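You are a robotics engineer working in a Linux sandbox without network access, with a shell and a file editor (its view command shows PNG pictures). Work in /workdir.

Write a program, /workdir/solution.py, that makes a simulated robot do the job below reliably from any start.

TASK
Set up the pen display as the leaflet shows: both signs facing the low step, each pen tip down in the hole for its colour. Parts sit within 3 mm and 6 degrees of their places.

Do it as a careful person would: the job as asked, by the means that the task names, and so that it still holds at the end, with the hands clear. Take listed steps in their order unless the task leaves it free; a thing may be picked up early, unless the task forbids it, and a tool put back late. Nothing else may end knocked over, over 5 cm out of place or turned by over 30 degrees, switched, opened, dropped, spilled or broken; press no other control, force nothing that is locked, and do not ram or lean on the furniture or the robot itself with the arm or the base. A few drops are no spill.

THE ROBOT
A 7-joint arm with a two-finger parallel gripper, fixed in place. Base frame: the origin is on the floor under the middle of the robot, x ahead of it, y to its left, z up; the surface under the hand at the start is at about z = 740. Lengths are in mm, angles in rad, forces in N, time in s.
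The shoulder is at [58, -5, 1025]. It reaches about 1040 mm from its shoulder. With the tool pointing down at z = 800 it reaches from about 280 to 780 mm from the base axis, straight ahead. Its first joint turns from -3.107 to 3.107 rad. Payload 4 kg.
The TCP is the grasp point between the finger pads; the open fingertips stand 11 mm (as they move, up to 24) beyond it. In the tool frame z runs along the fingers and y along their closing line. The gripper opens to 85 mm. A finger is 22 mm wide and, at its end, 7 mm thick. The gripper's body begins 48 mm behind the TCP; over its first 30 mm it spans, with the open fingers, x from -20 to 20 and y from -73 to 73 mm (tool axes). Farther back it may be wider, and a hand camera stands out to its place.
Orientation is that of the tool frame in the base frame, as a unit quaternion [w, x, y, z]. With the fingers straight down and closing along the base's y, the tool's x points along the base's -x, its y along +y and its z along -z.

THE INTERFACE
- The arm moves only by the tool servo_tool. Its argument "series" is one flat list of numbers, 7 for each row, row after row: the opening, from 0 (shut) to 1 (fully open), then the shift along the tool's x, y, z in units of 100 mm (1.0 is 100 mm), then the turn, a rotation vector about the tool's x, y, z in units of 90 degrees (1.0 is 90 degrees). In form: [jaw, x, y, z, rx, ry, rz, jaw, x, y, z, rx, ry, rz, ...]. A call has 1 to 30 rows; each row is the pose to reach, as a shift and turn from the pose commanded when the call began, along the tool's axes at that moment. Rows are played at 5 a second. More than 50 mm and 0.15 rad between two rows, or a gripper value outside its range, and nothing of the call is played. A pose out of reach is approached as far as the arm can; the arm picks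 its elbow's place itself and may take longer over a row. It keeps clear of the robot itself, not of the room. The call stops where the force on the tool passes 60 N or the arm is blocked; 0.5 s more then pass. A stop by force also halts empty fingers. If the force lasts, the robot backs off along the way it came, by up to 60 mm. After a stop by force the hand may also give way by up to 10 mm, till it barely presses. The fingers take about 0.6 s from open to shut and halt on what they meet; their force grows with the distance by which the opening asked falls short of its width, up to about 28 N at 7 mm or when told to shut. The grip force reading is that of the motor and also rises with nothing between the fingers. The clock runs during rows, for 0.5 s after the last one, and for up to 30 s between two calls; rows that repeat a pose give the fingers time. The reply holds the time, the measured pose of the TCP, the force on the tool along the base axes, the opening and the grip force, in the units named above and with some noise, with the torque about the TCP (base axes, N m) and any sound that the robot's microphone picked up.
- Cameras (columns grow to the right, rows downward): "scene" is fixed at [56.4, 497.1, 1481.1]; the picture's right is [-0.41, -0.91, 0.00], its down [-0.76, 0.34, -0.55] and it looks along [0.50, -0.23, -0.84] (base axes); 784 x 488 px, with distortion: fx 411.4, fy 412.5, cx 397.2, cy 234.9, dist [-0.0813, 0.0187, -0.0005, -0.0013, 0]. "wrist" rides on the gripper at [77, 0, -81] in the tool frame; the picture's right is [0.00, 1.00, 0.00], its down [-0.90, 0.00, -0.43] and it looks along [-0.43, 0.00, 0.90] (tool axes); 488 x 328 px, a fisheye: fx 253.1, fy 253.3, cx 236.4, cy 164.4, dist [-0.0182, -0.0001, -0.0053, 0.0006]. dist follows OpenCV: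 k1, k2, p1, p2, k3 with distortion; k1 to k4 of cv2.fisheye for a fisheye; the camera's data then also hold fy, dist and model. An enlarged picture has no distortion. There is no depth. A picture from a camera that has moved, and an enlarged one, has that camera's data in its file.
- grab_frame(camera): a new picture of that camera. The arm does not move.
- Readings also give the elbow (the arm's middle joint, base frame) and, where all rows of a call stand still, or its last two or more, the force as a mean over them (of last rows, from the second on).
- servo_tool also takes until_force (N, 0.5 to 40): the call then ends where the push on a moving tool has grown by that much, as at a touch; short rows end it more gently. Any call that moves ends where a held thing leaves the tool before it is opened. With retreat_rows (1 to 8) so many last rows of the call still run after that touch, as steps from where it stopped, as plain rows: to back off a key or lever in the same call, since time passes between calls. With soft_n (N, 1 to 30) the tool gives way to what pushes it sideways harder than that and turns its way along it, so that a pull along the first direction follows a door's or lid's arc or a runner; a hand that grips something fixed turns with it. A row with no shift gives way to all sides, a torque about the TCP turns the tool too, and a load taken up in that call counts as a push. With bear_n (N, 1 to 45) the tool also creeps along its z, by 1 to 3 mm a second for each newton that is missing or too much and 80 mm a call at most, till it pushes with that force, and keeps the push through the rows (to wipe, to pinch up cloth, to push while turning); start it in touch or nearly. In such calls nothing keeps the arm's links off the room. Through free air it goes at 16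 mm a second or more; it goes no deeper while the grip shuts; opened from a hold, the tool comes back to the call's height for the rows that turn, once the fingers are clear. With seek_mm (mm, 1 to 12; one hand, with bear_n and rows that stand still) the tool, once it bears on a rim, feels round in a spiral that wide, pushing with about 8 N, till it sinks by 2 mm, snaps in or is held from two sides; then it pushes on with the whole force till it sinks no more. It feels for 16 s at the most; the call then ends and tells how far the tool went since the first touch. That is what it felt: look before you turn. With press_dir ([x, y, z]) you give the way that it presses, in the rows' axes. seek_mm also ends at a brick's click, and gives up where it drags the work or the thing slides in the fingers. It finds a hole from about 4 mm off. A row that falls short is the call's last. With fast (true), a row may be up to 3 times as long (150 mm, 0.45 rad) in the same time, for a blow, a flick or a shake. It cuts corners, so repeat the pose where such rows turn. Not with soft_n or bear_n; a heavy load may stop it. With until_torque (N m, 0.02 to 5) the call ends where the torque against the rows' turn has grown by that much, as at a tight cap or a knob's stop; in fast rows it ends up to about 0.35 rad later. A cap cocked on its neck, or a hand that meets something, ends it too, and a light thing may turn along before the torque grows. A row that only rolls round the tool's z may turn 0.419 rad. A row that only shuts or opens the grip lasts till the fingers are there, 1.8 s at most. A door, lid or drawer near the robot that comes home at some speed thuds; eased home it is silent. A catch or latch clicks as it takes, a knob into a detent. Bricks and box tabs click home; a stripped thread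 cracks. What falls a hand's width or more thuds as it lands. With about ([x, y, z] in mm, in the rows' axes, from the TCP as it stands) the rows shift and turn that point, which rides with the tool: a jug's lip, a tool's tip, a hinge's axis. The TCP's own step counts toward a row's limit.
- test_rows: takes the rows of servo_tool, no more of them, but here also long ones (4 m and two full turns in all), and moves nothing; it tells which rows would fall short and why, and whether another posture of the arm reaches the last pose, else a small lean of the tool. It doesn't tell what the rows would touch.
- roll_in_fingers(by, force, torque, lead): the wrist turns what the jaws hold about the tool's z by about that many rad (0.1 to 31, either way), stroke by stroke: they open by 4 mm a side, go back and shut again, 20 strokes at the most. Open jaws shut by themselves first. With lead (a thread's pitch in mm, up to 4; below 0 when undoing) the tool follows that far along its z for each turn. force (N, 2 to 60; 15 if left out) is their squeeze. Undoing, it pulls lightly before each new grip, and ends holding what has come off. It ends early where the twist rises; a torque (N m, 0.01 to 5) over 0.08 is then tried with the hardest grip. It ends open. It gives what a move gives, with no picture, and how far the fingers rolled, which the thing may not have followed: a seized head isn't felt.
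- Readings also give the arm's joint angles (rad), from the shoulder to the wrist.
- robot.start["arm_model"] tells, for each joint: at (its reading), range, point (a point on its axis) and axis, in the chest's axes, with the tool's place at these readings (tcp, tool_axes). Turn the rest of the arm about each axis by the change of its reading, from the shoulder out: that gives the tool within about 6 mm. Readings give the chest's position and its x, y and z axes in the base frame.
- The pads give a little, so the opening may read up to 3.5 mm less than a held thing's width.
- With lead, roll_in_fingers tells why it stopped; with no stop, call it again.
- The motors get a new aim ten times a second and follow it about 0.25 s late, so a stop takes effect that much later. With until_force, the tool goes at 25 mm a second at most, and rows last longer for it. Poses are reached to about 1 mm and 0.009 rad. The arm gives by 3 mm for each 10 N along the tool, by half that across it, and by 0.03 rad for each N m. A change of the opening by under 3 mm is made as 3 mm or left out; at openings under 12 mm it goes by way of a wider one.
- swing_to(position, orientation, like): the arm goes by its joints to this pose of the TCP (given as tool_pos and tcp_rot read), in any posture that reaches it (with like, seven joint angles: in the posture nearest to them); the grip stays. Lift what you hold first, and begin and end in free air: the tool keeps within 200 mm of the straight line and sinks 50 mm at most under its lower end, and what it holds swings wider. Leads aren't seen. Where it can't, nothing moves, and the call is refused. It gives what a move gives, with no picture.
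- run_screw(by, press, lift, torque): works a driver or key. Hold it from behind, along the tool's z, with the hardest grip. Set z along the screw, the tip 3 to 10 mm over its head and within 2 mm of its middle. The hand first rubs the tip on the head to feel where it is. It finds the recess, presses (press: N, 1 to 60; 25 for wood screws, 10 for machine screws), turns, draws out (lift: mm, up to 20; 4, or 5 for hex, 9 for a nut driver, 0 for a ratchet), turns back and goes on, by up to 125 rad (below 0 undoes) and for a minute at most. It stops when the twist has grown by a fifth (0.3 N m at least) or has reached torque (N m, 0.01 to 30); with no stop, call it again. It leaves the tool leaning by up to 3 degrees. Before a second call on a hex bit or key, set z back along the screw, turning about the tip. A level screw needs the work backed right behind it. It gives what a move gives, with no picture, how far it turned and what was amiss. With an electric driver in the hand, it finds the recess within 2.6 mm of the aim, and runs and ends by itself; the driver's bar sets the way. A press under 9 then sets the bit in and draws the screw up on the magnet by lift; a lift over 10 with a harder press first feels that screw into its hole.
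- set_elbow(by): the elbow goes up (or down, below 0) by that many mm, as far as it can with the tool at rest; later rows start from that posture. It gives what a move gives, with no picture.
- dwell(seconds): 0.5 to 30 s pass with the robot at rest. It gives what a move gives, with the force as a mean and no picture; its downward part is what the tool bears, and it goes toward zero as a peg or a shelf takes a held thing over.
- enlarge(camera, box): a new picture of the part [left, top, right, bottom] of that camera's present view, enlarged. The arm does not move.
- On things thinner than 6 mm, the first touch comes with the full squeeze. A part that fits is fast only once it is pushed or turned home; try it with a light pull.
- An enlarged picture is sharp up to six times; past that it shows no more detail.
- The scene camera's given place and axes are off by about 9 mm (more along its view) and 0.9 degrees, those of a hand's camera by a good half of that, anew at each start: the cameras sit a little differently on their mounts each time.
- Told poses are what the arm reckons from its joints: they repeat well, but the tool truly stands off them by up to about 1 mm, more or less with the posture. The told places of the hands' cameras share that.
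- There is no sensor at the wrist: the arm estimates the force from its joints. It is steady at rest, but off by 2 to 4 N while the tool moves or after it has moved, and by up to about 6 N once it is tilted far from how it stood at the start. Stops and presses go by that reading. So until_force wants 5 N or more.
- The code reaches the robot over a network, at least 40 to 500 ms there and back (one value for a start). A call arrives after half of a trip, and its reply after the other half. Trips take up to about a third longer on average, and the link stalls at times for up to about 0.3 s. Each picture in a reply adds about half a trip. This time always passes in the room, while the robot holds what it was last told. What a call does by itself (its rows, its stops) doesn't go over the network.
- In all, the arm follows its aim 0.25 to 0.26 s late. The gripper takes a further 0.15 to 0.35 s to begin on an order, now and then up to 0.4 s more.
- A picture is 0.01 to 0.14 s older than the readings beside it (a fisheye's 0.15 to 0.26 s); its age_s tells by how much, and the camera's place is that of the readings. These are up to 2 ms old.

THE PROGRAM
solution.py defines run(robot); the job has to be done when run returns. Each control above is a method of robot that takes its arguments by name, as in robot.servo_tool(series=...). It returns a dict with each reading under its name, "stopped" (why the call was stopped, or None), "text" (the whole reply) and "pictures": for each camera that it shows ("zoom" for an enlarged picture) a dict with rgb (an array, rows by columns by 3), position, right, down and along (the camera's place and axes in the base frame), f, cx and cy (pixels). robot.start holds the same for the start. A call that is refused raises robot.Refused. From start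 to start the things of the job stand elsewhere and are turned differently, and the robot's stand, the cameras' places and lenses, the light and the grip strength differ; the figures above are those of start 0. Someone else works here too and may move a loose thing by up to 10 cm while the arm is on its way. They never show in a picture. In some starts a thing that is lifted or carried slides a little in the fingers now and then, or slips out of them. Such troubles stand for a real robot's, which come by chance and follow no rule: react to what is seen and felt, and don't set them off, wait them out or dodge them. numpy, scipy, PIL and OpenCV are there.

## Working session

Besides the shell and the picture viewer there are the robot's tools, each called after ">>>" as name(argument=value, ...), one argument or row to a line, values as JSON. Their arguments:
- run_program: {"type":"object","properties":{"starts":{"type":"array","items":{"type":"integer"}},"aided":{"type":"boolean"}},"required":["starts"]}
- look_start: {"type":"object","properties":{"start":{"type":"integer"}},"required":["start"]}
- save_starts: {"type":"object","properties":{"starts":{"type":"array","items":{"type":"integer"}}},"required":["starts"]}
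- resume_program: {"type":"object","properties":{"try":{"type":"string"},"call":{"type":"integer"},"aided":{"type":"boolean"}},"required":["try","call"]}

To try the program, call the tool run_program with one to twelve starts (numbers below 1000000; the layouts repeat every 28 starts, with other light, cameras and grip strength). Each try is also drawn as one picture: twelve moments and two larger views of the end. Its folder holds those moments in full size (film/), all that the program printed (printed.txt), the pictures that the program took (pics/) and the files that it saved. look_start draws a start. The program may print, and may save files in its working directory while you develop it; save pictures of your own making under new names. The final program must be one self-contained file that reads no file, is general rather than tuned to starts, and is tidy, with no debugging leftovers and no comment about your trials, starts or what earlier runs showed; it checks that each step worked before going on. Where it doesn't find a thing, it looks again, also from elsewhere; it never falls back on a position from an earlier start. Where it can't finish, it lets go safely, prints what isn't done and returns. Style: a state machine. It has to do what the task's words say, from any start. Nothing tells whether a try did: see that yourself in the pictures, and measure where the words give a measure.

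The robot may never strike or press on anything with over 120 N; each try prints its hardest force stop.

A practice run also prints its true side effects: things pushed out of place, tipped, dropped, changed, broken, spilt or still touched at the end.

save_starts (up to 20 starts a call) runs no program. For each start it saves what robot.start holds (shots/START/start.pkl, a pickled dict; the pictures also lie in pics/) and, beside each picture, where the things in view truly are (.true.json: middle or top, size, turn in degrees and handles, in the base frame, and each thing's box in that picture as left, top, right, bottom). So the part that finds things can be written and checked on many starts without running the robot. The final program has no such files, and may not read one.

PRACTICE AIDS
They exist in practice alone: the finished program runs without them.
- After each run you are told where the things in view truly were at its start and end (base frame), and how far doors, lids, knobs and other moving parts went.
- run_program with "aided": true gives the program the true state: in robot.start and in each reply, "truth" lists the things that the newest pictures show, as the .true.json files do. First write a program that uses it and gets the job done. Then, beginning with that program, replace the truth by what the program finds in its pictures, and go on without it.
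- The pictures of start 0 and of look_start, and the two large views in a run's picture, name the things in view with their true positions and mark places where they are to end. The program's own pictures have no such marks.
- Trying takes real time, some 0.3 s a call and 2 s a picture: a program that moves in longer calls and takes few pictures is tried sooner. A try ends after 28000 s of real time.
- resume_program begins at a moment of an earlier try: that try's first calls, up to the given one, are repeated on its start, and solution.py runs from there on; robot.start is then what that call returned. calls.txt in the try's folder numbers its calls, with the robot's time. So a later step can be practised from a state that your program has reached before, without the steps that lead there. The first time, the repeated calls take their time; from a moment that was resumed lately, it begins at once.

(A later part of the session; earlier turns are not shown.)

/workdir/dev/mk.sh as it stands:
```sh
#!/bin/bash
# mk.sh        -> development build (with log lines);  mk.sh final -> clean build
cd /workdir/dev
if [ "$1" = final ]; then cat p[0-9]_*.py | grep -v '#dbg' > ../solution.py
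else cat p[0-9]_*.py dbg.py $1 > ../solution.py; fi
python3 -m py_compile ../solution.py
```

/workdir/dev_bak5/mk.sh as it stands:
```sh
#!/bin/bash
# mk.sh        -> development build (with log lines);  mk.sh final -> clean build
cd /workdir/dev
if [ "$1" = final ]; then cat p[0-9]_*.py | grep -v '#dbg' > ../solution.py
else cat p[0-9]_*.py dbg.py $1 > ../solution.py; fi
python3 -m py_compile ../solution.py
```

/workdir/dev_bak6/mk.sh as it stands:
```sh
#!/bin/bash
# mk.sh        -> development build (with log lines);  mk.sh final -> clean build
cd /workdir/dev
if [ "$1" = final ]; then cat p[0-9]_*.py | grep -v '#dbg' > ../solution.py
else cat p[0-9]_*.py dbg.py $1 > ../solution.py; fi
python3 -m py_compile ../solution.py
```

```bash
cd /workdir/dev && cat p5_look.py p6_move.py
```

```text
# ---------------------------------------------------------------- finding things

ROUGH = doubt([5, 5, 8], [0.015, 0.015, 0.05])
ON_TABLE = doubt([2, 2, 0.6], [0.002, 0.002, 0.012])
ASKEW = doubt([4, 4, 4], [0.1, 0.1, 0.06])


def ranked(fits):
    return sorted(fits, key=lambda fit: -fit.share ** 2 * np.sqrt(fit.count))


def find_level(holder, shape, centre, half, views, others, spread):
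    """The best fit of a holder, dressed as shape, that lies within half of centre. Its outline fits either way round."""
    def either_way(T, views):
        return [refine(shape, T @ flat(0, 0, 0, flip), views, others, spread) for flip in HALF_TURNS]

    level, yaws = shift(*centre[:2], holder.height), np.arange(0, np.pi, 0.05)
    fits = [fit for view in views for T in sweep(holder.outline, level, view, others, half, yaws, 6)
            for fit in either_way(T, [view])]
    return ranked(either_way(hunt(shape, ranked(fits)[0].T, views, others, spread).T, views))[0]


def fit_steps(T, view, others, tool):
    """A side in the fingers shows only its rim: the edges across it tell how it has slid, the others how it leans."""
    slides = doubt([3, 0, 5], [0, 0.08, 0], tool)[:, [0, 2, 4]]
    slide = best_twists(lambda twists, blur: edge_scores(SIDE_STEPS, T, twists, view, others, blur), slides, 6000, 0.08)[0]
    return hunt(SIDE, T @ untwist(slide), [view], others, doubt([0.01, 0.6, 0.01], [0.006, 1e-4, 0.006], tool), 300)


def pen_samples(eye):
    """Points on a pen's coloured part, and points just outside of that part's outline as it is seen from eye."""
    heights = np.r_[21.5:32:1.5, 32:128:6, 128:144.5:1]
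    axis, radii = heights[:, None] * UP, np.interp(heights, *PEN_COLOURED)[:, None]
    side = unit(np.cross(UP, eye))
    spokes = [np.cos(angle) * side + np.sin(angle) * np.cross(UP, side) for angle in EIGHTH_TURNS]
    inside = np.vstack([axis + k * (radii - 1.2) * side for k in (-1, 0, 1)])
    around = np.vstack([axis + (radii + 1.5) * spoke for spoke in spokes]
                       + [z * UP + r * spoke for z, r in ((18.5, 4), (16.5, 4), (146.5, 1.5)) for spoke in spokes])
    rays = around[:, None] + unit(around - eye)[:, None] * np.arange(-30, 31, 1.5)[:, None]
    covered = np.hypot(rays[..., 0], rays[..., 1]) < np.interp(rays[..., 2], *PEN_COLOURED, left=-1, right=-1) + 0.7
    return inside, around[~covered.any(1)]


def fit_pen(hue, T, views, others, spread, tries=1500):
    """A pen's glitter blurs its edges, so it is fitted by its colour. The colour's contrast stands for the share."""
    samples = [(view, [points[view.unhidden(apply(T, points), others)]
                       for points in pen_samples(apply(inv(T), view.camera[:3, 3]))]) for view in views]

    def score(twists, blur):
        total = np.zeros(len(twists))
        for view, pair in samples:
            if min(map(len, pair)) >= 12:
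                inside, outside = (lookup(view.field(blur, hue), scattered(view, T, twists, p)).mean(1) for p in pair)
                total += inside - outside
        return total / len(views)

    best = best_twists(score, spread, tries, 0.01)[:1]
    found = T @ untwist(best[0])
    in_view = sum(view.unhidden(apply(found, np.arange(20.0, 145.0)[:, None] * UP), others).sum() for view in views)
    return Fit(found, np.sqrt(max(score(best, 1.0)[0], 0.0) * 1.2), in_view)


def fit_pen_end(T, view, others, tool):
    """A pen in the fingers shows little but where its colour ends. Returns the least turn and slide that agree with that."""
    end = 20 * UP + 5.5 * unit(apply(inv(T), view.camera[:3, 3]) * (1, 1, 0))

    def moved(turn, slide):
        return T @ tool @ pose(turn=(0, 0.08 * turn, 0)) @ inv(tool) @ shift(0, 0, -2 * slide)

    def pixels(steps):
        return view.pixels(np.array([apply(moved(*step), end) for step in steps]))

    here, turned, slid = pixels([(0, 0), (0.1, 0), (0, 0.1)])
    steps = np.linspace(-5, 5, 251)[:, None] * unit(np.array([turned - here, slid - here]) @ (slid - here))
    tints = unit(lookup(view.soft, pixels(steps)) + 10) - np.median(unit(view.soft + 10), (0, 1))
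    own = np.median(tints[:40], 0)
    agreement = (tints @ own - np.linalg.norm(np.cross(tints, own), axis=1)) / (own @ own)
    last = np.argmax(np.cumsum(np.clip(agreement, -0.3, 0.7) - 0.3))
    clear = view.unhidden(np.array([apply(moved(*steps[k]), end) for k in (0, last, 125)]), others).all()
    log("  pen end", steps[last], clear, own)  #dbg
    return moved(*steps[last]) if clear and 40 < last < 245 else T


def pen_stands(hue, T, views, others):
    """Whether views from different sides all show a pen in a seat at T. To one alone, a pen that leans may look the same."""
    fits = [fit_pen(hue, T, [view], others, 2 * PENS.play) for view in views]
    log("  stands", [(round(fit.share, 2), fit.count, fit.blind) for fit in fits])  #dbg
    return sum(fit.good(0.6, 20) for fit in fits) >= 2 and all(fit.good(0.55, 20) or fit.blind for fit in fits)


def pen_colour(hue, T, views, others):
    """How well the upper end of a pen at T, where it doesn't mirror the light, agrees with the hue."""
    points = apply(T, np.arange(122.0, 145.0, 0.5)[:, None] * UP)
    colours = np.vstack([lookup(view.soft, view.pixels(points[view.unhidden(points, others)])) for view in views])
    return float(likeness(colours, hue).mean()) if len(colours) else 0.0


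def hue_patches(view, hue, z, width, others):
    """The larger patches of this hue that are less wide than width, each as points at height z."""
    image, plane = view.top_down(z, view.camera[:2, 3], 560, 2.0)
    mask = cv2.morphologyEx(likeness(image, hue), cv2.MORPH_TOPHAT, np.ones((width // 2, width // 2))) > 0.25
    mask[mask] = view.unhidden(plane[mask], others)
    count, labels = cv2.connectedComponents(cv2.morphologyEx(mask.astype(np.uint8), cv2.MORPH_CLOSE, np.ones((3, 3))))
    sizes = np.bincount(labels.ravel())
    return [plane[labels == k] for k in sorted(range(1, count), key=lambda k: -sizes[k])[:5] if sizes[k] > 80]


def loosely(part):
    """The doubt about a part that may lean on something."""
    middle = shift(*part.shape.middle)
    return doubt([12, 12, 14], [0.25, 0.25, 1e-4], middle) if part.kind is PENS else doubt([5] * 3, [0.14] * 3, middle)


def fit_near(part, T, views, others, spread, tries=1500):
    if part.kind is PENS:
        return fit_pen(part.hue, T, views, others, spread, tries)
    return hunt(part.shape, T, views, others, spread, tries)


def lying_poses(part, view, others):
    """Poses in which the view may show the part lying on the table or on a holder."""
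    kind, poses = part.kind, []
    if kind is PENS:
        for patch in hue_patches(view, part.hue, TABLE_Z + 45, 26, others):
            middle = patch.mean(0)
            for z in (TABLE_Z + 6, TABLE_Z + 45):
                at = middle + (middle - view.camera[:3, 3]) * (middle[2] - z - 5) / (view.camera[2, 3] - middle[2])
                poses.append(kind.lying(X_UP, *at[:2], z, main_direction(patch)))
        return poses
    areas = [] if kind is RISERS else [(view.camera[:2, 3], 330)]
    if part.hue:
        areas += [(patch.mean(0)[:2], 50) for patch in hue_patches(view, part.hue, TABLE_Z + 45, 110, others)]
    poses = [T for centre, half in areas for lie in kind.lies for z in TABLE_Z + np.array([0, 22, 54]) for T in
             sweep(part.shape, kind.lying(lie, *centre, z), view, others, half, np.arange(0, 6.28, 0.06))]
    return [fit.T for fit in ranked(refine(part.shape, T, [view], others, ASKEW) for T in poses)[:6]]


def guess_poses(part, view, world):
    """Fits of a lost part to the view, best first: lying loose, in a seat or under the place where it was last."""
    others, last = world.solids(part), part.last_pose
    seated = [min((seat.T @ flat(0, 0, 0, spin) for spin in HALF_TURNS), key=lambda T: apart(T, last)[1])
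              for seat in world.seats_for(part)]
    fits = [fit_near(part, T, [view], others, loosely(part), 3000)
            for T in seated + [last, world.fallen(part, last)] + lying_poses(part, view, others)]
    return ranked(fit for fit in fits if fit.good(0.5) and world.can_be_at(part, fit.T)
                  and 330 < np.linalg.norm(apply(fit.T, part.shape.middle)[:2]) < 900)


def loose_fits(part, T, views, others):
    """Fits of the part near T, to close views. A pen may lie either way round, a sign on either face."""
    def closing_in(T, scales):
        for scale in scales:
            fit = fit_near(part, T, views, others, scale * loosely(part), int(1500 + 4500 * scale))
            T = fit.T
        return fit

    fit = closing_in(T, (1.5, 1, 0.3) if part.kind is PENS else (1, 0.3))
    if part.kind is PENS:
        return [closing_in(fit.T @ turn_about((0, 0, 82.5), (flip, 0, 0)), (0.3, 0.1)) for flip in HALF_TURNS]
    if part.kind in (PRICES, HEADERS) and not faces_front(part.shape, fit.T, views, others):
        fit.T = fit.T @ flat(0, 0, 0, np.pi)
    return [fit]


def faces_front(sign, T, views, others):
    """Whether a sign at T has its print on the front. Print makes the brightness of a face vary."""
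    x, z = np.meshgrid(np.arange(-65.0, 65.0, 0.7), np.arange(12.0, sign.high[2] - 5, 0.7))
    votes = 0.0
    for view in views:
        facing = -unit(apply(inv(T), view.camera[:3, 3]) - sign.middle)[1]
        points = apply(T, np.stack([x, np.full_like(x, -2 * np.sign(facing)), z], -1))
        seen = view.unhidden(points.reshape(-1, 3), others).reshape(x.shape)
        grey = lookup(view.soft, view.pixels(points)).mean(2)
        steps = np.abs(grey[:, 3:] - grey[:, :-3])[seen[:, 3:] & seen[:, :-3]]
        if len(steps) > 300:
            log("  print", round(facing, 2), steps.mean() / (grey.mean() + 20))  #dbg
            votes += facing * np.clip(steps.mean() / (grey.mean() + 20) / 0.026 - 1, -1, 1)
    return votes >= 0


# ---------------------------------------------------------------- moving among the things

DRAG_OPENING = 36


class Transfer:
    """One move of a part: the grasp, the seat that it goes to and its pose there, in the holder's frame."""

    def __init__(self, grasp, seat, seated, cost):
        self.grasp, self.seat, self.seated, self.cost = grasp, seat, seated, cost

    @property
    def T(self):
        return self.seat.holder.T @ self.seated


class Mover:
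    """Chooses poses and ways for the hand that keep clear of the things and within the arm's reach."""

    def __init__(self, arm, world):
        self.arm, self.world = arm, world

    def body(self, T):
        """Points all over the hand at T and what it holds, with room for that to slide and swing down."""
        points = [apply(T, hand_points(round(self.arm.width))[::3])]
        for part in self.world.parts:
            if part.holder is self.arm:
                overhang = np.linalg.norm((apply(T @ part.local, part.kind.balance) - apply(T, (0, 0, 10)))[:2])
                points += [apply(T @ part.local, part.kind.points) - sag * UP for sag in (0, 20 + 1.6 * overhang)]
        return np.vstack(points)

    def rising(self, T, height):
        """The way up from T: straight as far as the arm reaches, then tipping."""
        height = max(height, 0)
        return [T, shift(0, 0, self.arm.headroom(T, height)) @ T, self.arm.reachable(shift(0, 0, height) @ T)]

    def sinking(self, T):
        """The way down to T from the hand's present height."""
        return self.rising(T, self.arm.aim[2, 3] - T[2, 3])[::-1]

    def above(self, T, least, margin):
        """T raised until the hand is over all that stands within margin of it."""
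        return self.rising(T, max(least, self.world.lift_needed(self.body(T), margin)))[-1]

    def run_up(self, pick, opening):
        """A pose behind a grasp that the hand can come straight down to, past the part itself."""
        def room(T):
            return min(self.world.gap(apply(T, hand_points(opening)) + h * UP, most=2) for h in range(0, 140, 10))

        return max((shift(0, 0, 6) @ pick @ shift(0, 0, -back) for back in (24, 36, 48)), key=room)

    def vantage(self, target, yaw, distance):
        """A pose from which the hand camera has the target in the clear part of its picture."""
        target = np.asarray(target, float)
        for far in distance + 30 * np.arange(8):
            T = self.arm.reachable(hand_down(target + (far - 81) * UP, yaw) @ shift(0.27 * far - 77), target)
            if self.world.gap(self.body(T)) > 20:
                break
        return T

    def legs_to(self, goal):
        """The way to the goal: straight if that is free, else over the things between and then down.

        The elbow may sink where the hand tips much, so that is done high up."""
        arm, world = self.arm, self.world
        path = arm.crossing(arm.aim, goal)
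        tipping = max(goal[2, 2], arm.aim[2, 2]) > -0.7 and apart(goal, arm.aim)[1] > 0.3
        if not tipping and all(world.gap(self.body(T)) >= 30 and arm.stretch(T) < 2 for T in path):
            return [path]
        level = max(TABLE_Z + 330 * tipping, *(T[2, 3] + max(world.lift_needed(self.body(T)), 0) for T in path))
        for height in level + np.array([0, 20, 40, 70]):
            across = [arm.reachable(shift(0, 0, height - T[2, 3]) @ T) for T in path]
            if all(world.gap(self.body(T)) >= 14 for T in across):
                break
        log("  way", round(min(world.gap(self.body(T)) for T in across), 1), "level", round(height))  #dbg
        return [self.rising(arm.aim, height - arm.aim[2, 3]) + across, self.rising(goal, height - goal[2, 3])[::-1]]

    def travel(self, goal):
        arm = self.arm
        for _ in range(2):
            for leg in self.legs_to(goal):
                if not arm.play(arm.through(leg) + leg[-1:]):
                    log("  travel stop", arm.reply["stopped"], arm.joints)  #dbg
                    if np.linalg.norm(arm.force) > 15:
                        raise Trouble("the hand met something on its way")
                    break
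                arm.keep_elbow_up()
            distance, angle = apart(goal, arm.T)
            if distance < 5 and angle < 0.04:
                return
            log("  travel miss", distance, angle, arm.reply["stopped"], arm.joints)  #dbg
            if arm.twisted:
                arm.play(arm.through(self.rising(arm.aim, TABLE_Z + 380 - arm.aim[2, 3])))
                arm.unwind()
        raise Trouble("the hand did not get there")

    # ---- choosing grasps

    def hand_cost(self, part, T, opening, lift):
        """How awkward it is to have the hand at T, and to come and go; infinite where it lacks room or reach."""
        stretch, roll = self.arm.stretch(shift(0, 0, lift) @ T), abs(self.arm.roll_at(T))
        if T[2, 2] > -0.45 or stretch > 7:
            return np.inf
        points, gap = apply(T, hand_points(opening)), 2.0
        for up, back in ((1.5, 0), (1.5, 15), (6, 24), (20, 0), (30, 30)):
            gap = self.world.gap(points + up * UP - back * T[:3, 2], part, most=gap)
            if gap < -1:
                return np.inf
        return 2 - gap + 0.3 * max(stretch + 5, 0) + 0.15 * roll + 2 * max(roll - 2.7, 0)

    def puts(self, part, seat, grasps, onward):
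        """The moves into the seat. onward(T) is the cost of what has to follow from there."""
        for spin in part.kind.spins if seat.local[2, 2] > 0.9 else [0]:
            seated = seat.local @ flat(0, 0, 0, spin)
            rest = onward(seat.holder.T @ seated)
            for grasp in grasps if rest < np.inf else ():
                hand = seat.holder.T @ shift(0, -60 * seat.tilt) @ seated @ grasp.T
                cost = self.hand_cost(part, hand, grasp.parting, seat.sink + 8)
                looks_back = 1 + (seated @ grasp.T)[1, 0] if seat is part.seat else 0
                if cost < np.inf:
                    yield Transfer(grasp, seat, seated, rest + cost + grasp.cost + 3 * looks_back)

    def cheapest(self, part, T, moves):
        """The cheapest of the moves for a part at T, with its whole cost; infinite if none can take it there."""
        lift, best = self.world.lift_to_free(part, T), (np.inf, None)
        for move in moves:
            if move.cost < best[0]:
                cost = move.cost + self.hand_cost(part, T @ move.grasp.T, move.grasp.opening, lift)
                cost += 4 * part.failed_grasps.count(move.grasp)
                best = min(best, (cost, move), key=lambda option: option[0])
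        return best

    def routes(self, part, grasps):
        """Yields the moves into the part's seat, then those that come one, two and three new grasps before them."""
        seats, moves = [part.seat], None
        for _ in range(4):
            later = moves and [move for move in moves if move.grasp in part.kind.grasps]
            found = [move for seat in seats for move in self.puts(
                part, seat, grasps, lambda T: 0.0 if later is None else self.cheapest(part, T, later)[0])]
            moves = list({move.grasp: move for move in sorted(found, key=lambda move: -move.cost)}.values())[::-1]
            yield moves
            seats = self.world.stopovers(part)

    def plan(self, part):
        """The part's next move: to its seat or, where no grasp serves at both ends, to a stopover. None if there is none."""
        options = (self.cheapest(part, part.T, moves) for moves in self.routes(part, part.kind.grasps))
        return next((move for cost, move in options if cost < np.inf), None)

    def replan(self, part, grasp):
        """The next move of a part that is held in this grasp. None if there is none."""
        return next((move for moves in self.routes(part, part.kind.grasps + [grasp]) for move in moves
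                     if move.grasp is grasp), None)

    def drag_way(self, part):
        """Where the fingertips press on a lying part that they can't get round, and the step to drag it by; or None.

        They press behind its middle, so that its leading edge doesn't dig in. A pen goes only along its length."""
        world, top, points = self.world, part.kind.upper_face(part.T), apply(part.T, part.kind.points)
        if top[2, 2] < 0.9 or np.ptp(points @ top[:3, 2]) > 40:
            return None
        if part.kind is PENS:
            angles, holds = HALF_TURNS, [(yaw, 0, edge) for yaw in QUARTER_TURNS[1::2] for edge in (0, 7, -7)]
        else:
            angles = EIGHTH_TURNS[[2, 6, 0, 4, 1, 3, 5, 7]]
            holds = [(yaw, lean, 11 * np.sign(lean)) for yaw in (QUARTER_TURNS if part.kind is SIDES else QUARTER_TURNS[1::2])
                     for lean in (0.15, -0.15, 0.4, -0.4, 0.6, -0.6)]
        moves = [move for moves in self.routes(part, part.kind.grasps) for move in moves]
        room = min(world.gap(points + 3 * UP, part), 1.0)
        for length in (16, 30, 45, 60, 80, 110):
            for way in (np.array([np.cos(angle), np.sin(angle), 0]) for angle in angles):
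                steps = [shift(*top[:3, :3] @ way * length * k) for k in (0, 0.4, 0.8, 1)]
                if (all(world.gap(apply(step, points) + 3 * UP, part) >= room for step in steps)
                        and all(self.cheapest(part, step @ part.T, moves)[0] < np.inf for step in steps[2:])):
                    hands = [top @ hand_down(-9 * way, yaw, lean) @ shift(-edge, 0, -finger_reach(DRAG_OPENING))
                             for yaw, lean, edge in holds]
                    costs = [sum(self.hand_cost(part, step @ hand, DRAG_OPENING, 0) for step in steps) for hand in hands]
                    if min(costs) < np.inf:
                        return hands[np.argmin(costs)], steps[-1]
        return None
```

```bash
cd /workdir/dev && sed -n 1,280p p7_job.py
```

```text
# ---------------------------------------------------------------- the job

TROUBLES_PER_PART, TROUBLES_IN_ALL = 12, 24

# Where a part is set down, attempt after attempt: steps along and across the fingers' pads.
NUDGES = [(0, 0), (0, 0), (0, 0.6), (0, -0.6), (1, 0), (-1, 0), (2, 0), (-2, 0), (0, 0)]


class Job:
    """The state machine. Each state does one step, checks it and returns the next state, or raises Trouble."""

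    def __init__(self, robot):
        self.robot = robot
        self.arm = Arm(robot)
        self.eyes = Eyes(robot, self.arm)
        self.world = World(self.arm)
        self.mover = Mover(self.arm, self.world)
        self.overviews = []
        self.part = self.transfer = self.origin = None
        self.attempts = self.troubles = 0
        self.surveyed = False

    def run(self):
        state = self.find_base
        state = resume(self) or state  #dbg
        while state:
            state = hook(self, state) or state  #dbg
            try:
                state = state()
            except (Trouble, self.robot.Refused) as trouble:
                print(f"{state.__name__} {self.part.name if self.part else ''}: {trouble}")
                log("TROUBLE", trouble, self.arm.reply["t"], self.arm.width, self.arm.reply["stopped"])  #dbg
                state = self.after_trouble(state)
        missing = [part.name for part in self.world.parts if not part.done]
        print("Not done: " + ", ".join(missing) if missing else "The pen display is set up.")
        verdict(self)  #dbg

    def after_trouble(self, state):
        self.troubles += 1
        if self.part:
            self.part.troubles += 1
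        if state in (self.approach, self.take):
            self.part.failed_grasps.append(self.transfer.grasp)
        if state == self.park:
            return None
        if (state == self.put_back and self.arm.holding) or self.troubles > TROUBLES_IN_ALL + 2:
            return self.park
        return self.recover

    # ---- looking

    def facing(self, target):
        """The yaw that keeps the wrist's present roll over the target."""
        return np.arctan2(target[1], target[0]) + np.clip(self.arm.roll_at(self.arm.T), -2.2, 2.2)

    def yaws_round(self, target, heading, count):
        """Two yaws across a heading and, as a third, one along it, in the order in which the wrist comes to them."""
        bearing = np.arctan2(target[1], target[0])
        rolls = wrap(heading + QUARTER_TURNS - bearing)
        chosen = [rolls[1], rolls[3], min(rolls[::2], key=abs)][:count]
        return bearing + np.array(sorted(chosen, reverse=bool(self.arm.roll_at(self.arm.T) > 0)))

    def go_and_see(self, target, distance, yaw=None):
        self.mover.travel(self.mover.vantage(target, self.facing(target) if yaw is None else yaw, distance))

    def look_round(self, centre, radius):
        """Goes over centre and then round it, and yields a wide view from each place."""
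        bearing = np.arctan2(centre[1], centre[0])
        spots = [(0, 0)] + [(radius * np.cos(bearing + a), radius * np.sin(bearing + a)) for a in (1.57, 3.14, -1.57, 0)]
        for k, spot in enumerate(spots):
            target = np.array([*np.add(centre[:2], spot), TABLE_Z])
            target[:2] = unit(target[:2]) * np.clip(np.linalg.norm(target[:2]), 380, 700)
            self.go_and_see(target, 420, np.arctan2(target[1], target[0]) + 1.3 * (-1) ** k)
            yield self.eyes.wide()

    def spot_holder(self, holder, views, centre, half):
        """Searches the views for the holder. Tells whether it is there."""
        shape, others = self.world.dressed(holder)
        spread = ON_TABLE if self.surveyed or holder is not self.world.base else ROUGH
        fit = find_level(holder, shape, centre, half, views, others, spread)
        log("  spot", holder.name, twist(fit.T), round(fit.share, 2), fit.count)  #dbg
        if fit.good(0.6, 100):
            holder.set(fit.T)
        return fit.good(0.6, 100)

    def find_holder(self, holder, centre, half):
        if not any(self.spot_holder(holder, [view], centre, half) for view in self.look_round(centre, 0.6 * half)):
            raise Trouble(f"the {holder.name} is nowhere to be seen")

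    def measure_holder(self, holder):
        """Fits the holder and its load to a new picture. Returns that view, or None if the holder isn't there."""
        shape, others = self.world.dressed(holder)
        view = self.eyes.close(shape, holder.T, others)
        fit = hunt(shape, flat(*holder.T[:2, 3], holder.height, yaw_of(holder.T)), [view], others, ON_TABLE)
        log("  holder", holder.name, twist(inv(holder.T) @ fit.T), round(fit.share, 2), fit.count)  #dbg
        if fit.good(0.62):
            holder.set(fit.T)
        return view if fit.good(0.62) or fit.blind else None

    def measure_part(self, part, *spreads, views=None):
        """Fits the part to the views or a new one, with more doubt only where that fits clearly better.

        Tells whether it is there."""
        others, best = self.world.solids(part), None
        views = views or [self.eyes.close(part.shape, part.T, others, 18)]
        for spread in spreads:
            fit = fit_near(part, part.T, views, others, spread)
            if best is None or fit.share > best.share + 0.08:
                best = fit
            log("  part", twist(inv(part.T) @ fit.T), round(fit.share, 2), fit.count)  #dbg
            if best.good(0.75, 20):
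                break
        seen = best.good(0.45 if part.kind is PENS else 0.6, 20)
        if seen and part.kind is not PENS:
            part.set(best.T)
        return seen or best.blind

    def measure_held(self):
        """Follows a part that has slid in the fingers, as far as the camera can tell."""
        part, tool = self.part, inv(self.part.local)
        if self.transfer.grasp.width > 20:
            self.measure_part(part, doubt([1.5, 0.5, 1.5], [0.006, 0.02, 0.006], tool),
                              doubt([5, 0.5, 7], [0.01, 0.12, 0.01], tool))
        elif part.kind is SIDES:
            others = self.world.solids(part)
            fit = fit_steps(part.T, self.eyes.close(SIDE, part.T, others, 18), others, tool)
            log("  steps", twist(inv(part.T) @ fit.T), round(fit.share, 2), fit.count)  #dbg
            part.set(fit.T)
        elif part.kind is not PENS:
            self.measure_part(part, doubt([2.5, 0.5, 0.01], [0.006, 1e-4, 0.006], shift(*tool[:3, 3])))

    def examine(self, part, T):
        """The fit of a part that is expected near T, to pictures from several sides."""
        world, centre, pen, views = self.world, apply(T, part.shape.middle), part.kind is PENS, []
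        others = world.solids(part)
        for yaw in self.yaws_round(centre, main_direction(apply(T, part.kind.points)), 3 if pen else 2):
            self.go_and_see(centre, max(250, TABLE_Z + 320 - centre[2]), yaw)
            views.append(self.eyes.close(part.shape, T, others, 50 if pen else 30))
        for seat in world.seats_for(part) if pen else ():
            if np.linalg.norm(seat.T[:2, 3] - centre[:2]) < 60 and pen_stands(part.hue, seat.T, views, others):
                return Fit(seat.T, 1.0, 300)
        fits = loose_fits(part, T, views, others)
        for fit in fits:
            fit.T = world.rested(part, fit.T)
            log("  examine", twist(fit.T), round(fit.share, 2), fit.count, world.can_be_at(part, fit.T), round(world.gap(apply(fit.T, part.kind.points), part), 1))  #dbg
        fits = [fit for fit in fits if world.can_be_at(part, fit.T) and world.gap(apply(fit.T, part.kind.points), part) < 8]
        return max(fits, key=lambda fit: fit.share, default=Fit(T, 0, 0))

    def display_views(self, target, distance, count):
        """Views of the display from its front and back, and a third one from a side."""
        base, views = self.world.base, []
        for yaw in self.yaws_round(target, yaw_of(base.T), count):
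            self.go_and_see(target, distance, yaw)
            views.append(self.measure_holder(base))
        if not all(views):
            raise Trouble("the base is not where it was")
        return views

    def settle(self, part, seat, seated):
        """Notes the part as sitting in the seat if it was measured there. Tells whether it was."""
        miss, angle = part.kind.miss(seat.holder.T @ seated, part.T)
        log("  settle", twist(inv(seat.holder.T @ seated) @ part.T), round(miss, 2)) if miss < 5 and angle < 0.4 else 0  #dbg
        sits = miss < 1 and angle < (0.07 if seat is part.seat else 0.035)
        if sits:
            part.sit(seat, seated)
        return sits

    def found_at(self, part, T):
        """Notes where the part was found: in a seat, or loose."""
        part.rest_on(None, T)
        seats = self.world.free(self.world.rests[part.kind] + [part.seat])
        any(self.settle(part, seat, seat.local @ flat(0, 0, 0, spin))
            for seat in seats for spin in (part.kind.spins if seat is part.seat else QUARTER_TURNS))

    # ---- states: getting to know the table

    def find_base(self):
        arm, base = self.arm, self.world.base
        self.part, self.surveyed, self.overviews = None, False, []
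        found = not self.troubles and self.spot_holder(base, [self.eyes.lens], arm.T[:3, 3], 500)
        arm.play(arm.through(self.mover.rising(arm.T, TABLE_Z + 340 - arm.T[2, 3])))
        if not found:
            self.find_holder(base, arm.T[:3, 3], 500)
        return self.calibrate

    def calibrate(self):
        """Learns from six views of the base how the hand camera sits."""
        eyes, base = self.eyes, self.world.base
        centre, views, poses = base.T[:3, 3], [], []
        for distance, roll in ((400, 2.1), (400, 0), (400, -2.1), (240, -2.1), (240, 0), (240, 2.1)):
            self.go_and_see(centre, distance, np.arctan2(centre[1], centre[0]) + roll)
            if distance > 300:
                self.overviews.append(eyes.wide())
            views.append(eyes.close(BASE, base.T, [], 16))
            poses.append(find_level(base, BASE, centre, 45, views[-1:], [], 2 * ROUGH).T)
            mount, T, residual = calibrate(views, poses, eyes.told_mount)
            if residual > 2.0:
                raise Trouble("the views of the base disagree")
            eyes.mount = mount
            base.set(T)
        log("  base", twist(T), "residual", residual, twist(inv(eyes.told_mount) @ mount))  #dbg
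        for view in self.overviews:
            view.mount = eyes.mount
        return self.find_boards

    def find_boards(self):
        centre = self.world.base.centre
        for board in (self.world.pen_board, self.world.parts_board):
            if not self.spot_holder(board, self.overviews, centre, 500):
                self.find_holder(board, centre, 500)
        return self.read_pen_board

    def read_pen_board(self):
        """Tells the pens apart by their colours, and the signs' faces by their print."""
        world, board, views = self.world, self.world.pen_board, []
        for side, y in ((1, 70), (-1, -20)):
            self.go_and_see(apply(board.T, (0, y, 20)), 360, yaw_of(board.T) + side * np.pi / 2)
            views.append(self.measure_holder(board))
        if not all(views):
            raise Trouble("the pen board is not where it was")
        shares = np.array([[pen_colour(pen.hue, other.T, views, world.solids(other)) for other in world.pens]
                           for pen in world.pens])
        sockets = [world.pens[k].place for k in linear_sum_assignment(-shares)[1]]
        log("  colours", shares[linear_sum_assignment(-shares)])  #dbg
        for pen, socket in zip(world.pens, sockets):
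            pen.sit(socket, socket.local)
        for sign in world.signs:
            if not faces_front(sign.shape, sign.T, views, world.solids(sign)):
                sign.local = sign.local @ flat(0, 0, 0, np.pi)
        self.surveyed, self.part = True, world.riser
        world.riser.last_pose = world.parts_board.T @ flat(70, 60, 0, np.pi / 2)
        return self.search

    # ---- states: moving one part

    def choose(self):
        """Takes a part of the leaflet's next step that the fingers can get at. Without the stand, nothing can follow."""
        waiting = [part for part in self.world.parts if not part.done]
        hopeful = [part for part in waiting if part.troubles < TROUBLES_PER_PART]
        self.part = None
        if any(part.kind in STAND and part not in hopeful for part in waiting):
            return self.park
        if not hopeful:
            return self.inspect
        for self.part in hopeful:
            if not self.part.known:
                return self.search
        for self.part in [part for part in hopeful if part.step == hopeful[0].step]:
            self.transfer = self.mover.plan(self.part)
            if self.transfer:
                return self.approach
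        return self.drag

    def approach(self):
        """Goes over the part and makes sure that it is there."""
        part = self.part
        log("  plan", self.transfer.seat.holder.name, twist(self.transfer.seated), "grasp", twist(self.transfer.grasp.T), round(self.transfer.cost, 1))  #dbg
        self.arm.jaw = self.transfer.grasp.opening / 85
        self.mover.travel(self.mover.above(part.T @ self.transfer.grasp.T, 50, 60))
        if part.kind is PENS and part.holder and not self.measure_holder(part.holder):
            raise Trouble(f"the {part.holder.name} is not where it was")
        if not self.measure_part(part, part.kind.play, 2.5 * part.kind.play):
            raise Trouble("it is not where it was")
        return self.take

    def take(self):
        arm, part, grasp = self.arm, self.part, self.transfer.grasp
        pick, lift = part.T @ grasp.T, self.world.lift_to_free(part, part.T)
        arm.play(arm.through(self.mover.sinking(self.mover.run_up(pick, grasp.opening)), 20))
        deeper, step, force, relief = (5, 1.5, 6, 0) if grasp.shallow else (0, 5, 12, 1.5)
        way = arm.through([shift(0, 0, 6) @ pick], 5)
        if not arm.play(way + arm.line(shift(0, 0, -deeper) @ pick, step, way[-1]) + [shift(0, 0, -deeper) @ pick], until_force=force):
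            log("  touch", arm.T[:3, 3] - pick[:3, 3], arm.force)  #dbg
            if arm.T[2, 3] - pick[2, 3] > 3.5:
                raise Trouble("the fingers met something")
            arm.move(shift(0, 0, relief) @ arm.aim)
        arm.open_to(0)
        log("  grip", arm.width, arm.force, twist(inv(pick) @ arm.T))  #dbg
```

```bash
cd /workdir/dev && sed -n 281,540p p7_job.py; cat hooks.py dbg.py plan_test.py lg.sh
```

```text
        if not -3.7 < arm.width - grasp.width < 2.5:
            raise Trouble("the fingers closed on something else")
        self.origin, loose = arm.T, part.place is None
        part.rest_on(arm, arm.T @ untwist(twist(inv(arm.T) @ pick) * (1, 0, 1, 0, 1, 0)) @ inv(grasp.T))
        if loose:
            self.work_free()
        arm.move(shift(0, 0, max(lift, 13 * loose)) @ self.origin, step=8)
        log("  lifted", arm.force)  #dbg
        return self.carry

    def work_free(self):
        """Lifts a loose part a little. If it has jammed in a board, whose weight then shows, rocks it until it is out."""
        arm, raised = self.arm, shift(0, 0, 13) @ self.origin
        arm.move(raised, step=3)
        for turn in np.array([(0.12, 0, 0), (0, 0.1, 0), (0.2, 0, 0), (0, 0, 0.1)]):
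            log("  rock?", arm.force)  #dbg
            if arm.force[2] < -3.6:
                arm.play(arm.through([raised @ pose(turn=turn), raised @ pose(turn=-turn), raised, raised, raised]))

    def hand_for(self, height, aside=(0, 0, 0)):
        """The tool's pose that puts the held part so high over its seat."""
        seat = self.transfer.seat
        frame = seat.holder.T @ shift(*seat.local[:3, 3])
        tipped = frame @ turn_about((0, 0, 16), (seat.tilt, 0, 0)) @ shift(0, 0, height) @ inv(frame)
        return shift(*aside) @ tipped @ self.transfer.T @ inv(self.part.local)

    def height(self):
        balance = self.part.kind.balance
        return apply(self.part.T, balance)[2] - apply(self.transfer.T, balance)[2]

    def has_swung(self):
        return apart(self.transfer.grasp.T, inv(self.part.local))[1] > 0.12

    def lower(self, poses, force):
        """Lowers the part until it touches. A touch higher than the seat's rim shows that it has slid by so much."""
        if self.arm.play(poses, until_force=force):
            return
        excess = self.height() - self.transfer.seat.sink - 1.5
        log("  felt", self.height(), self.arm.force, str(self.arm.reply["stopped"])[:30])  #dbg
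        if excess > 32:
            raise Trouble("something is in the way")
        if excess > 1:
            self.part.set(shift(0, 0, -excess) @ self.part.T)

    def carry(self):
        """Brings the part over its seat, looks whether that is still there, and goes down to it."""
        part, seat, self.attempts = self.part, self.transfer.seat, 0
        aside = -8 * seat.holder.T[:3, 1] * (part.kind is RAILS)
        self.mover.travel(self.mover.above(self.hand_for(seat.sink + 8, aside), 15, 25))
        self.measure_held()
        if self.has_swung():
            return self.rethink
        if not self.measure_holder(seat.holder):
            return self.follow_holder
        self.lower(self.arm.through(self.mover.sinking(self.hand_for(seat.sink + 8, aside)), 5), 12)
        return self.insert

    def rethink(self):
        """Finds a new move for a part that has swung in the fingers."""
        self.part.troubles += 1
        transfer = self.mover.replan(self.part, Grasp(inv(self.part.local), self.transfer.grasp.widths))
        if transfer is None or self.part.troubles >= TROUBLES_PER_PART:
            return self.put_back
        self.transfer = transfer
        return self.carry

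    def follow_holder(self):
        """Finds the base or board again, with the part in the hand."""
        holder = self.transfer.seat.holder
        self.find_holder(holder, holder.centre, 200)
        return self.rethink

    def insert(self):
        """Lines the part up with its seat and lowers it; where it lands on a rim, lifts it for another attempt.

        A sign that stops a little high rests on a rim with one end; only if it always does has it slid in the fingers."""
        arm, part, seat = self.arm, self.part, self.transfer.seat
        pointed = part.kind is PENS and seat.sink > 0
        if self.height() < seat.sink + 5:
            arm.move(shift(0, 0, seat.sink + 8 - self.height()) @ arm.aim, step=6)
        if self.attempts == len(NUDGES):
            part.troubles += 1
            return self.put_back
        view = self.measure_holder(seat.holder)
        if not view:
            return self.follow_holder
        if pointed and (self.attempts or part.troubles):
            part.set(fit_pen_end(part.T, view, self.world.solids(part), inv(part.local)))
            if self.has_swung():
                return self.rethink
        across = unit(arm.T[:3, 1] * (1, 1, 0))
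        aside = (6 if pointed else 2) * np.dot(NUDGES[self.attempts], [np.cross(across, UP), across])
        self.attempts += 1
        arm.move(self.hand_for(seat.sink + 3, aside), step=6)
        way = [self.hand_for(seat.sink - 20, aside), self.hand_for(seat.sink - 32), self.hand_for(seat.drop)] if pointed \
            else [self.hand_for(seat.drop, aside)]
        self.lower(arm.through(way + way[-1:], 4 if pointed else 2), 8)
        log("  down ", twist(inv(self.transfer.T) @ self.part.T), seat.holder.T[:3, :3].T @ arm.force)  #dbg
        self.measure_held()
        log("  seen ", twist(inv(self.transfer.T) @ self.part.T))  #dbg
        upright = apart(self.transfer.T, part.T)[1] < 0.06 + seat.tilt
        limit = min(seat.caught, 6.0) if part in self.world.signs and self.attempts < 5 else seat.caught
        return self.release if upright and self.height() < limit else self.insert

    def release(self):
        """Lets go and draws back. Behind a tipped part there is no room: there the hand leaves toward the front."""
        arm, seat = self.arm, self.transfer.seat
        back = arm.aim
        if seat.tilt:
            arm.open_to(self.transfer.grasp.parting, shift(*-0.8 * seat.T[:3, 1]) @ arm.aim)
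            back = turn_about(apply(seat.T, (0, 0, self.part.shape.high[2] - 2.5)), (0.22 - seat.tilt) * seat.T[:3, 0]) @ arm.aim
        else:
            arm.open_to(self.transfer.grasp.parting)
        self.part.rest_on(seat.holder, self.transfer.T)
        way = self.mover.rising(back @ shift(0, 0, -30), 30)
        arm.play(arm.through([back] + way + way[-1:], 10))
        if seat is not self.part.seat:
            return self.locate
        return self.check_pen if self.part.kind is PENS else self.check

    def check(self):
        """Sees whether the part sits in its seat, a sign with its print to the front. If not, it is taken anew."""
        part, others = self.part, self.world.solids(self.part)
        views = self.display_views(part.centre, 250, 2) if part in self.world.signs else None
        if not self.measure_part(part, part.kind.play, ASKEW, views=views):
            raise Trouble("it is not in its place")
        if views and not faces_front(part.shape, part.T, views, others):
            return self.locate
        return self.choose if self.settle(part, self.transfer.seat, self.transfer.seated) else self.locate

    def check_pen(self):
        """Sees from two sides whether the pen stands in its hole."""
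        arm, pen, others = self.arm, self.part, self.world.solids(self.part)
        views = [self.eyes.close(PEN, pen.T, others, 18)]
        self.go_and_see(pen.centre, 250, yaw_of(arm.T) - np.copysign(np.pi / 2, arm.roll_at(arm.T)))
        views.append(self.eyes.close(PEN, pen.T, others, 18))
        if not pen_stands(pen.hue, pen.T, views, others):
            return self.locate
        pen.sit(pen.seat, pen.local)
        return self.choose

    # ---- states: when something has gone wrong

    def locate(self):
        """Measures a part that has been left somewhere for a new grasp."""
        self.part.troubles += 1
        fit = self.examine(self.part, self.part.T)
        if not fit.good(self.part.kind.clear_fit):
            return self.search
        self.found_at(self.part, fit.T)
        return self.choose

    def drag(self):
        """Drags a flat part with the fingertips to where they can get round it."""
        arm, part, way = self.arm, self.part, self.mover.drag_way(self.part)
        if way is None:
            part.troubles += 2
            raise Trouble("the fingers cannot get at it")
        hand, step = way
        log("  drag", twist(hand), step[:3, 3])  #dbg
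        arm.jaw = DRAG_OPENING / 85
        self.mover.travel(self.mover.above(hand, 30, 40))
        arm.play(arm.through(self.mover.sinking(shift(0, 0, 8) @ hand), 15))
        if arm.move(shift(0, 0, -6) @ hand, step=3, until_force=6):
            raise Trouble("it is not under the fingers")
        arm.play([arm.aim] * 4 + arm.line(step @ arm.aim, 3), bear_n=6, until_force=22)
        part.rest_on(None, step @ part.T)
        arm.play(arm.through(self.mover.rising(arm.aim, 45), 10))
        return self.locate

    def put_back(self):
        """Sets the part down where it was taken."""
        arm, part = self.arm, self.part
        self.mover.travel(self.mover.above(self.origin, 30, 25))
        arm.play(arm.through(self.mover.sinking(self.origin), 4), until_force=8)
        arm.open_to(self.transfer.grasp.opening)
        part.rest_on(None, part.T)
        arm.play(arm.through(self.mover.rising(arm.aim @ shift(0, 0, -30), 30), 10))
        return self.survey

    def recover(self):
        """Gets the hand clear, then carries on with the part or looks at everything again."""
        arm, part = self.arm, self.part
        held = part is not None and part.holder is arm
        if held and arm.holding:
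            return self.carry if part.troubles < TROUBLES_PER_PART and self.troubles < TROUBLES_IN_ALL else self.put_back
        if held:
            part.lose()
        elif part is not None and part.known:
            part.rest_on(None, part.T)
        arm.open_to(max(arm.width + 6, 16))
        arm.play(arm.through(self.mover.rising(arm.aim, max(45, TABLE_Z + 250 - arm.aim[2, 3])), 10))
        if self.troubles >= TROUBLES_IN_ALL:
            return self.park
        return self.survey if self.surveyed else self.find_base

    def survey(self):
        """Measures the base and the boards anew with the parts that wait on them, and finds one that has been moved."""
        for holder in self.world.holders:
            self.go_and_see(holder.centre, 400)
            if not self.measure_holder(holder):
                self.find_holder(holder, holder.centre, 200)
            for part in self.world.parts:
                if part.holder is holder and part.kind in STAND and not part.done:
                    self.measure_part(part, part.kind.play)
        return self.locate if self.part and self.part.known and self.part.troubles < TROUBLES_PER_PART else self.choose

    def search(self):
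        """Looks for the part all round its last place. A clear fit ends the search; else the best one is taken."""
        part, tried, fits = self.part, [], [Fit(None, 0, 0)]
        part.lose()
        for view in self.look_round(part.last_pose[:3, 3], 220):
            guesses = guess_poses(part, view, self.world)
            log("  guesses", [(twist(g.T).round(1).tolist(), round(g.share, 2), g.count) for g in guesses[:4]])  #dbg
            for guess in guesses[:3]:
                if not fits[0].good(part.kind.clear_fit) and not any(part.kind.alike(guess.T, T) for T in tried):
                    tried.append(guess.T)
                    fits = ranked(fits + [self.examine(part, guess.T)])
            if fits[0].good(part.kind.clear_fit):
                break
        if not fits[0].good(0.62):
            part.troubles += 3
            raise Trouble("it is nowhere to be seen")
        self.found_at(part, fits[0].T)
        return self.choose

    # ---- states: the end

    def inspect(self):
        """Looks the whole display over. A sign or pen that has left its place is set in again."""
        world = self.world
        views = self.display_views(apply(world.base.T, (0, 0, 90)), 330, 3)
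        for part in [part for part in world.signs + world.pens if part.done]:
            if part.kind is PENS:
                stays = pen_stands(part.hue, part.T, views, world.solids(part))
            else:
                fit = hunt(part.shape, part.T, views, world.solids(part), 2 * part.kind.play)
                log("  inspect", part.name, twist(inv(part.T) @ fit.T), round(fit.share, 2), fit.count)  #dbg
                stays = fit.good(0.45) and part.kind.miss(part.T, fit.T)[0] < 1.3
            if not stays:
                self.part = part
                raise Trouble("it has left its place")
        return self.park

    def park(self):
        """Leaves the hand empty, open and well over the table."""
        arm = self.arm
        if arm.holding:
            arm.move(shift(0, 0, TABLE_Z - arm.aim[2, 3]) @ arm.aim, step=5, until_force=8)
            arm.open_to(arm.width + 14)
            self.part.lose()
        arm.play(arm.through(self.mover.rising(arm.aim, TABLE_Z + 340 - arm.aim[2, 3])))
        arm.open_to(85)
        return None


def run(robot):
    Job(robot).run()
MODE = open("/workdir/dev/mode.txt").read().split() or [""]
START = int(os.getcwd().split("start")[-1])
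RNG = np.random.default_rng(START)
FAULTS = {}
if MODE[0] == "faults":
    FAULTS = eval(open("/workdir/dev/faults.txt").read()).get(START, {})
def true_name(p):
    return {"left side": "stepped side", "right side": "stepped side", "riser": "riser block", "low rail": "pen rail", "high rail": "pen rail"}.get(p.name, p.name.replace(" pen", " click pen"))
def truths(job):
    seen = {}
    for cam in ("scene", "wrist"):
        for t in job.robot.grab_frame(camera=cam).get("truth", []): seen[t["name"], tuple(t["centre"])] = t
    return list(seen.values())
def resume(job):
    return None
def let_slip(job, h, along=0.0):
    arm = job.arm; w = arm.width
    if along:
        goal = job.mover.above(job.hand_for(job.transfer.seat.sink + 8), 15, 25)
        rows = arm.through(job.mover.legs_to(goal)[0]); k = max(1, int(len(rows) * along))
        arm.play(rows[:k]); more = rows[k:k + 3] or [arm.aim]
    else:
        rows = arm.line(shift(0, 0, h) @ arm.aim, 30)
        more = arm.line(shift(0, 0, arm.headroom(arm.aim, h + 60)) @ arm.aim, 20, rows[-1])
        arm.play(rows)
    arm.jaw = (w + 4) / 85
    arm.play([arm.aim] * 2); job.part.lose()
    arm.play(more + more[-1:] * 2)
def hook(job, state):
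    log(f"[{job.arm.reply['t']:.0f}]", state.__name__, job.part.name if job.part else "")
    if state.__name__ == "carry" and job.part.name in FAULTS:
        f = FAULTS.pop(job.part.name)
        def slip():
            let_slip(job, *f)
            raise Trouble("injected slip")
        return slip
    if state.__name__ == "choose" and "until" in FAULTS and not [k for k in FAULTS if k != "until"] and all(p.done for p in job.world.parts if p.step <= FAULTS["until"]):
        return job.park
def verdict(job):
    try:
        seen = truths(job)
        if not seen: return
        b = [t for t in seen if t["name"] == "resin base"][0]
        B = flat(*b["centre"][:2], 764, yaw_of(job.world.base.T)); out = []
        for p in job.world.parts:
            if "until" in FAULTS and p.step > FAULTS["until"]: continue
            want = apply(B @ p.seat.local, p.shape.middle)
            c = [t for t in seen if t["name"] == true_name(p)]
            if not c: out.append(p.name[:5] + "?"); continue
            t = min(c, key=lambda t: np.linalg.norm(t["centre"] - want)); d = np.linalg.norm(t["centre"] - want)
            if p in job.world.signs and abs(wrap(np.radians(t["yaw"] - b["yaw"]))) > 0.2: out.append(p.name + " BACKWARDS")
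            if d > (3.3 if p.kind is PENS else 2.8) or t["tilt"] > 4: out.append(f"{p.name} {d:.1f}mm {t['tilt']}deg")
        print("VERDICT", out or "ok", "t", round(job.arm.reply["t"]))
    except Exception as e:
        print("verdict failed", repr(e))

# ---- saving and restoring the job's state, for resume_program
def _shared(job):
    objs = [job.robot, job.arm, job.eyes, job.mover]
    for k in (SIDES, RISERS, RAILS, PRICES, HEADERS, PENS): objs += [k, k.shape] + k.grasps
    return objs + [BASE, PEN_BOARD, PARTS_BOARD, BOARD]
def save_state(job, state):
    ids = {id(o): k for k, o in enumerate(_shared(job))}
    classes = {c: c.__name__ for c in (World, Holder, Part, Seat, Transfer, Grasp)}
    class P(pickle.Pickler):
        def persistent_id(self, o):
            if isinstance(o, type) and o in classes: return classes[o]
            return ids.get(id(o))
    d = {k: getattr(job, k) for k in ("world", "part", "transfer", "origin", "attempts", "troubles", "surveyed")}
    os.makedirs("states", exist_ok=True)
    with open(f"states/{job.arm.reply['t']:07.1f}_{state.__name__}.pkl", "wb") as f:
        P(f).dump((d, job.eyes.mount, job.eyes.told_mount, job.arm.jaw, job.arm.aim, (state.__name__, job.eyes.white)))
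def load_state(job, file):
    objs = _shared(job)
    class U(pickle.Unpickler):
        def persistent_load(self, k): return globals()[k] if isinstance(k, str) else objs[k]
    d, job.eyes.mount, job.eyes.told_mount, job.arm.jaw, job.arm.aim, name = U(open(file, "rb")).load()
    name, job.eyes.white = name if isinstance(name, tuple) else (name, np.ones(3))
    job.__dict__.update(d); job.mover.world = job.world
    for p in job.world.parts: p.__dict__.setdefault("failed_grasps", [])
    return getattr(job, name)
def resume(job):
    if job.robot.start["t"] > 0.5: return load_state(job, open("/workdir/dev/resume.txt").read().strip())
_hook = hook
def hook(job, state):
    if state.__name__ in ("choose", "survey", "search", "locate", "take", "insert"): save_state(job, state)
    return _hook(job, state)
def run(robot):
    if robot.start["t"] > 0.5 and "wrist" not in robot.start.get("pictures", {}):
        robot.start["pictures"] = robot.grab_frame(camera="wrist")["pictures"]
    Job(robot).run()
import time, os, pickle, glob  #dbg
np.set_printoptions(precision=3, suppress=True, linewidth=190)  #dbg
def log(*a):  #dbg
    with open("log.txt", "a") as f: print(*a, file=f)  #dbg
exec(open("/workdir/dev/hooks.py").read()) if os.path.exists("/workdir/dev/hooks.py") else None  #dbg
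from off import *
import off
class R: pass
for i in map(int,sys.argv[1:]) if len(sys.argv)>1 else range(28):
    r=R(); r.start=pickle.load(open(f'/workdir/shots/{i}/start.pkl','rb'))
    A=Arm(r); W=true_world(i,A)
    if W is None: print(i,'no world'); continue
    M=Mover(A,W); notes=[]
    off.log=lambda *a: None
    def go(goal,tag):
        p=A.through(sum(M.legs_to(goal),[]))
        g=min(W.gap(M.body(T)) for T in p[::2]); st=max(A.stretch(T) for T in p)
        g0=min(W.gap(M.body(T)) for T in (p[0],p[-1]))
        lean=max(angle_of(-T[2,2]) for T in p)
        if g<min(8,g0-1) or st>3 or lean>0.7: notes.append(f'{tag} gap {g:.0f} st {st:.0f} lean {lean:.1f}')
        A.T=A.aim=goal; A.joints[6]=A.roll_at(goal)
    t0=time.time()
    for p in W.parts:
      while not p.done:
        t=M.plan(p)
        if t is None: notes.append(p.name+' NO PLAN'); p.sit(p.seat,p.seat.local); break
        g=t.grasp.T
        if t.seat is not p.seat or p.kind is SIDES and t.grasp.cost>0 or p.kind is not SIDES and t.grasp.cost>1.6: notes.append(f'{p.name} {t.seat.holder.name} g{g[:3,3].round(0).tolist()} lean {np.arccos(-g[2,2]):.2f} c{t.cost:.1f}')
        A.width=t.grasp.opening; lift=W.lift_to_free(p,p.T)
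        go(M.above(p.T@g,50,60),p.name+' appr')
        A.T=A.aim=p.T@g; p.rest_on(A,p.T); A.width=t.grasp.width; A.T=A.aim=shift(0,0,lift)@A.T
        go(M.above(shift(0,0,t.seat.sink+8)@t.T@inv(p.local),15,25),p.name+' carry')
        A.T=A.aim=t.T@g; p.sit(t.seat,t.seated); A.T=A.aim=M.rising(A.T@shift(0,0,-30),30)[-1]
    print(i,round(time.time()-t0),notes,flush=True)
#!/bin/bash
# lg.sh run_dir from_pattern [n]
sed -n "/$2/,\$p" /workdir/runs/$1/log.txt | grep -v -E "^  (way|holder|print|elbow|loose|seen)" | sed 's/  */ /g' | cut -c1-${4:-170} | head -${3:-60}
```

```bash
cd /workdir/dev && (python3 plan_test.py 0 1 2 3 4 5 6 7 8 9 10 11 12 13 > /tmp/pt1.txt 2>&1 & python3 plan_test.py 14 15 16 17 18 19 20 21 22 23 24 25 26 27 > /tmp/pt2.txt 2>&1; wait); cat /tmp/pt1.txt /tmp/pt2.txt | cut -c1-330; ./mk.sh
```

```text
0 8 ['left side base g[0.0, -22.0, 60.0] lean 0.00 c9.3']
1 8 ['left side base g[0.0, -22.0, 42.0] lean 0.00 c5.8', 'header sign pen board g[4.0, 0.0, 46.0] lean 0.60 c6.9']
2 9 ['right side base g[0.0, 16.0, 72.0] lean 0.52 c2.4']
3 7 []
4 8 []
5 7 []
6 9 []
7 8 []
8 8 []
9 8 []
10 8 []
11 7 []
12 7 []
13 6 ['header sign base g[4.0, 0.0, 44.0] lean 0.40 c5.3']
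14 6 []
15 6 []
16 4 []
17 7 []
18 7 []
19 12 []
20 6 []
21 7 []
22 8 []
23 6 []
24 6 []
25 8 []
26 7 []
27 8 []
```

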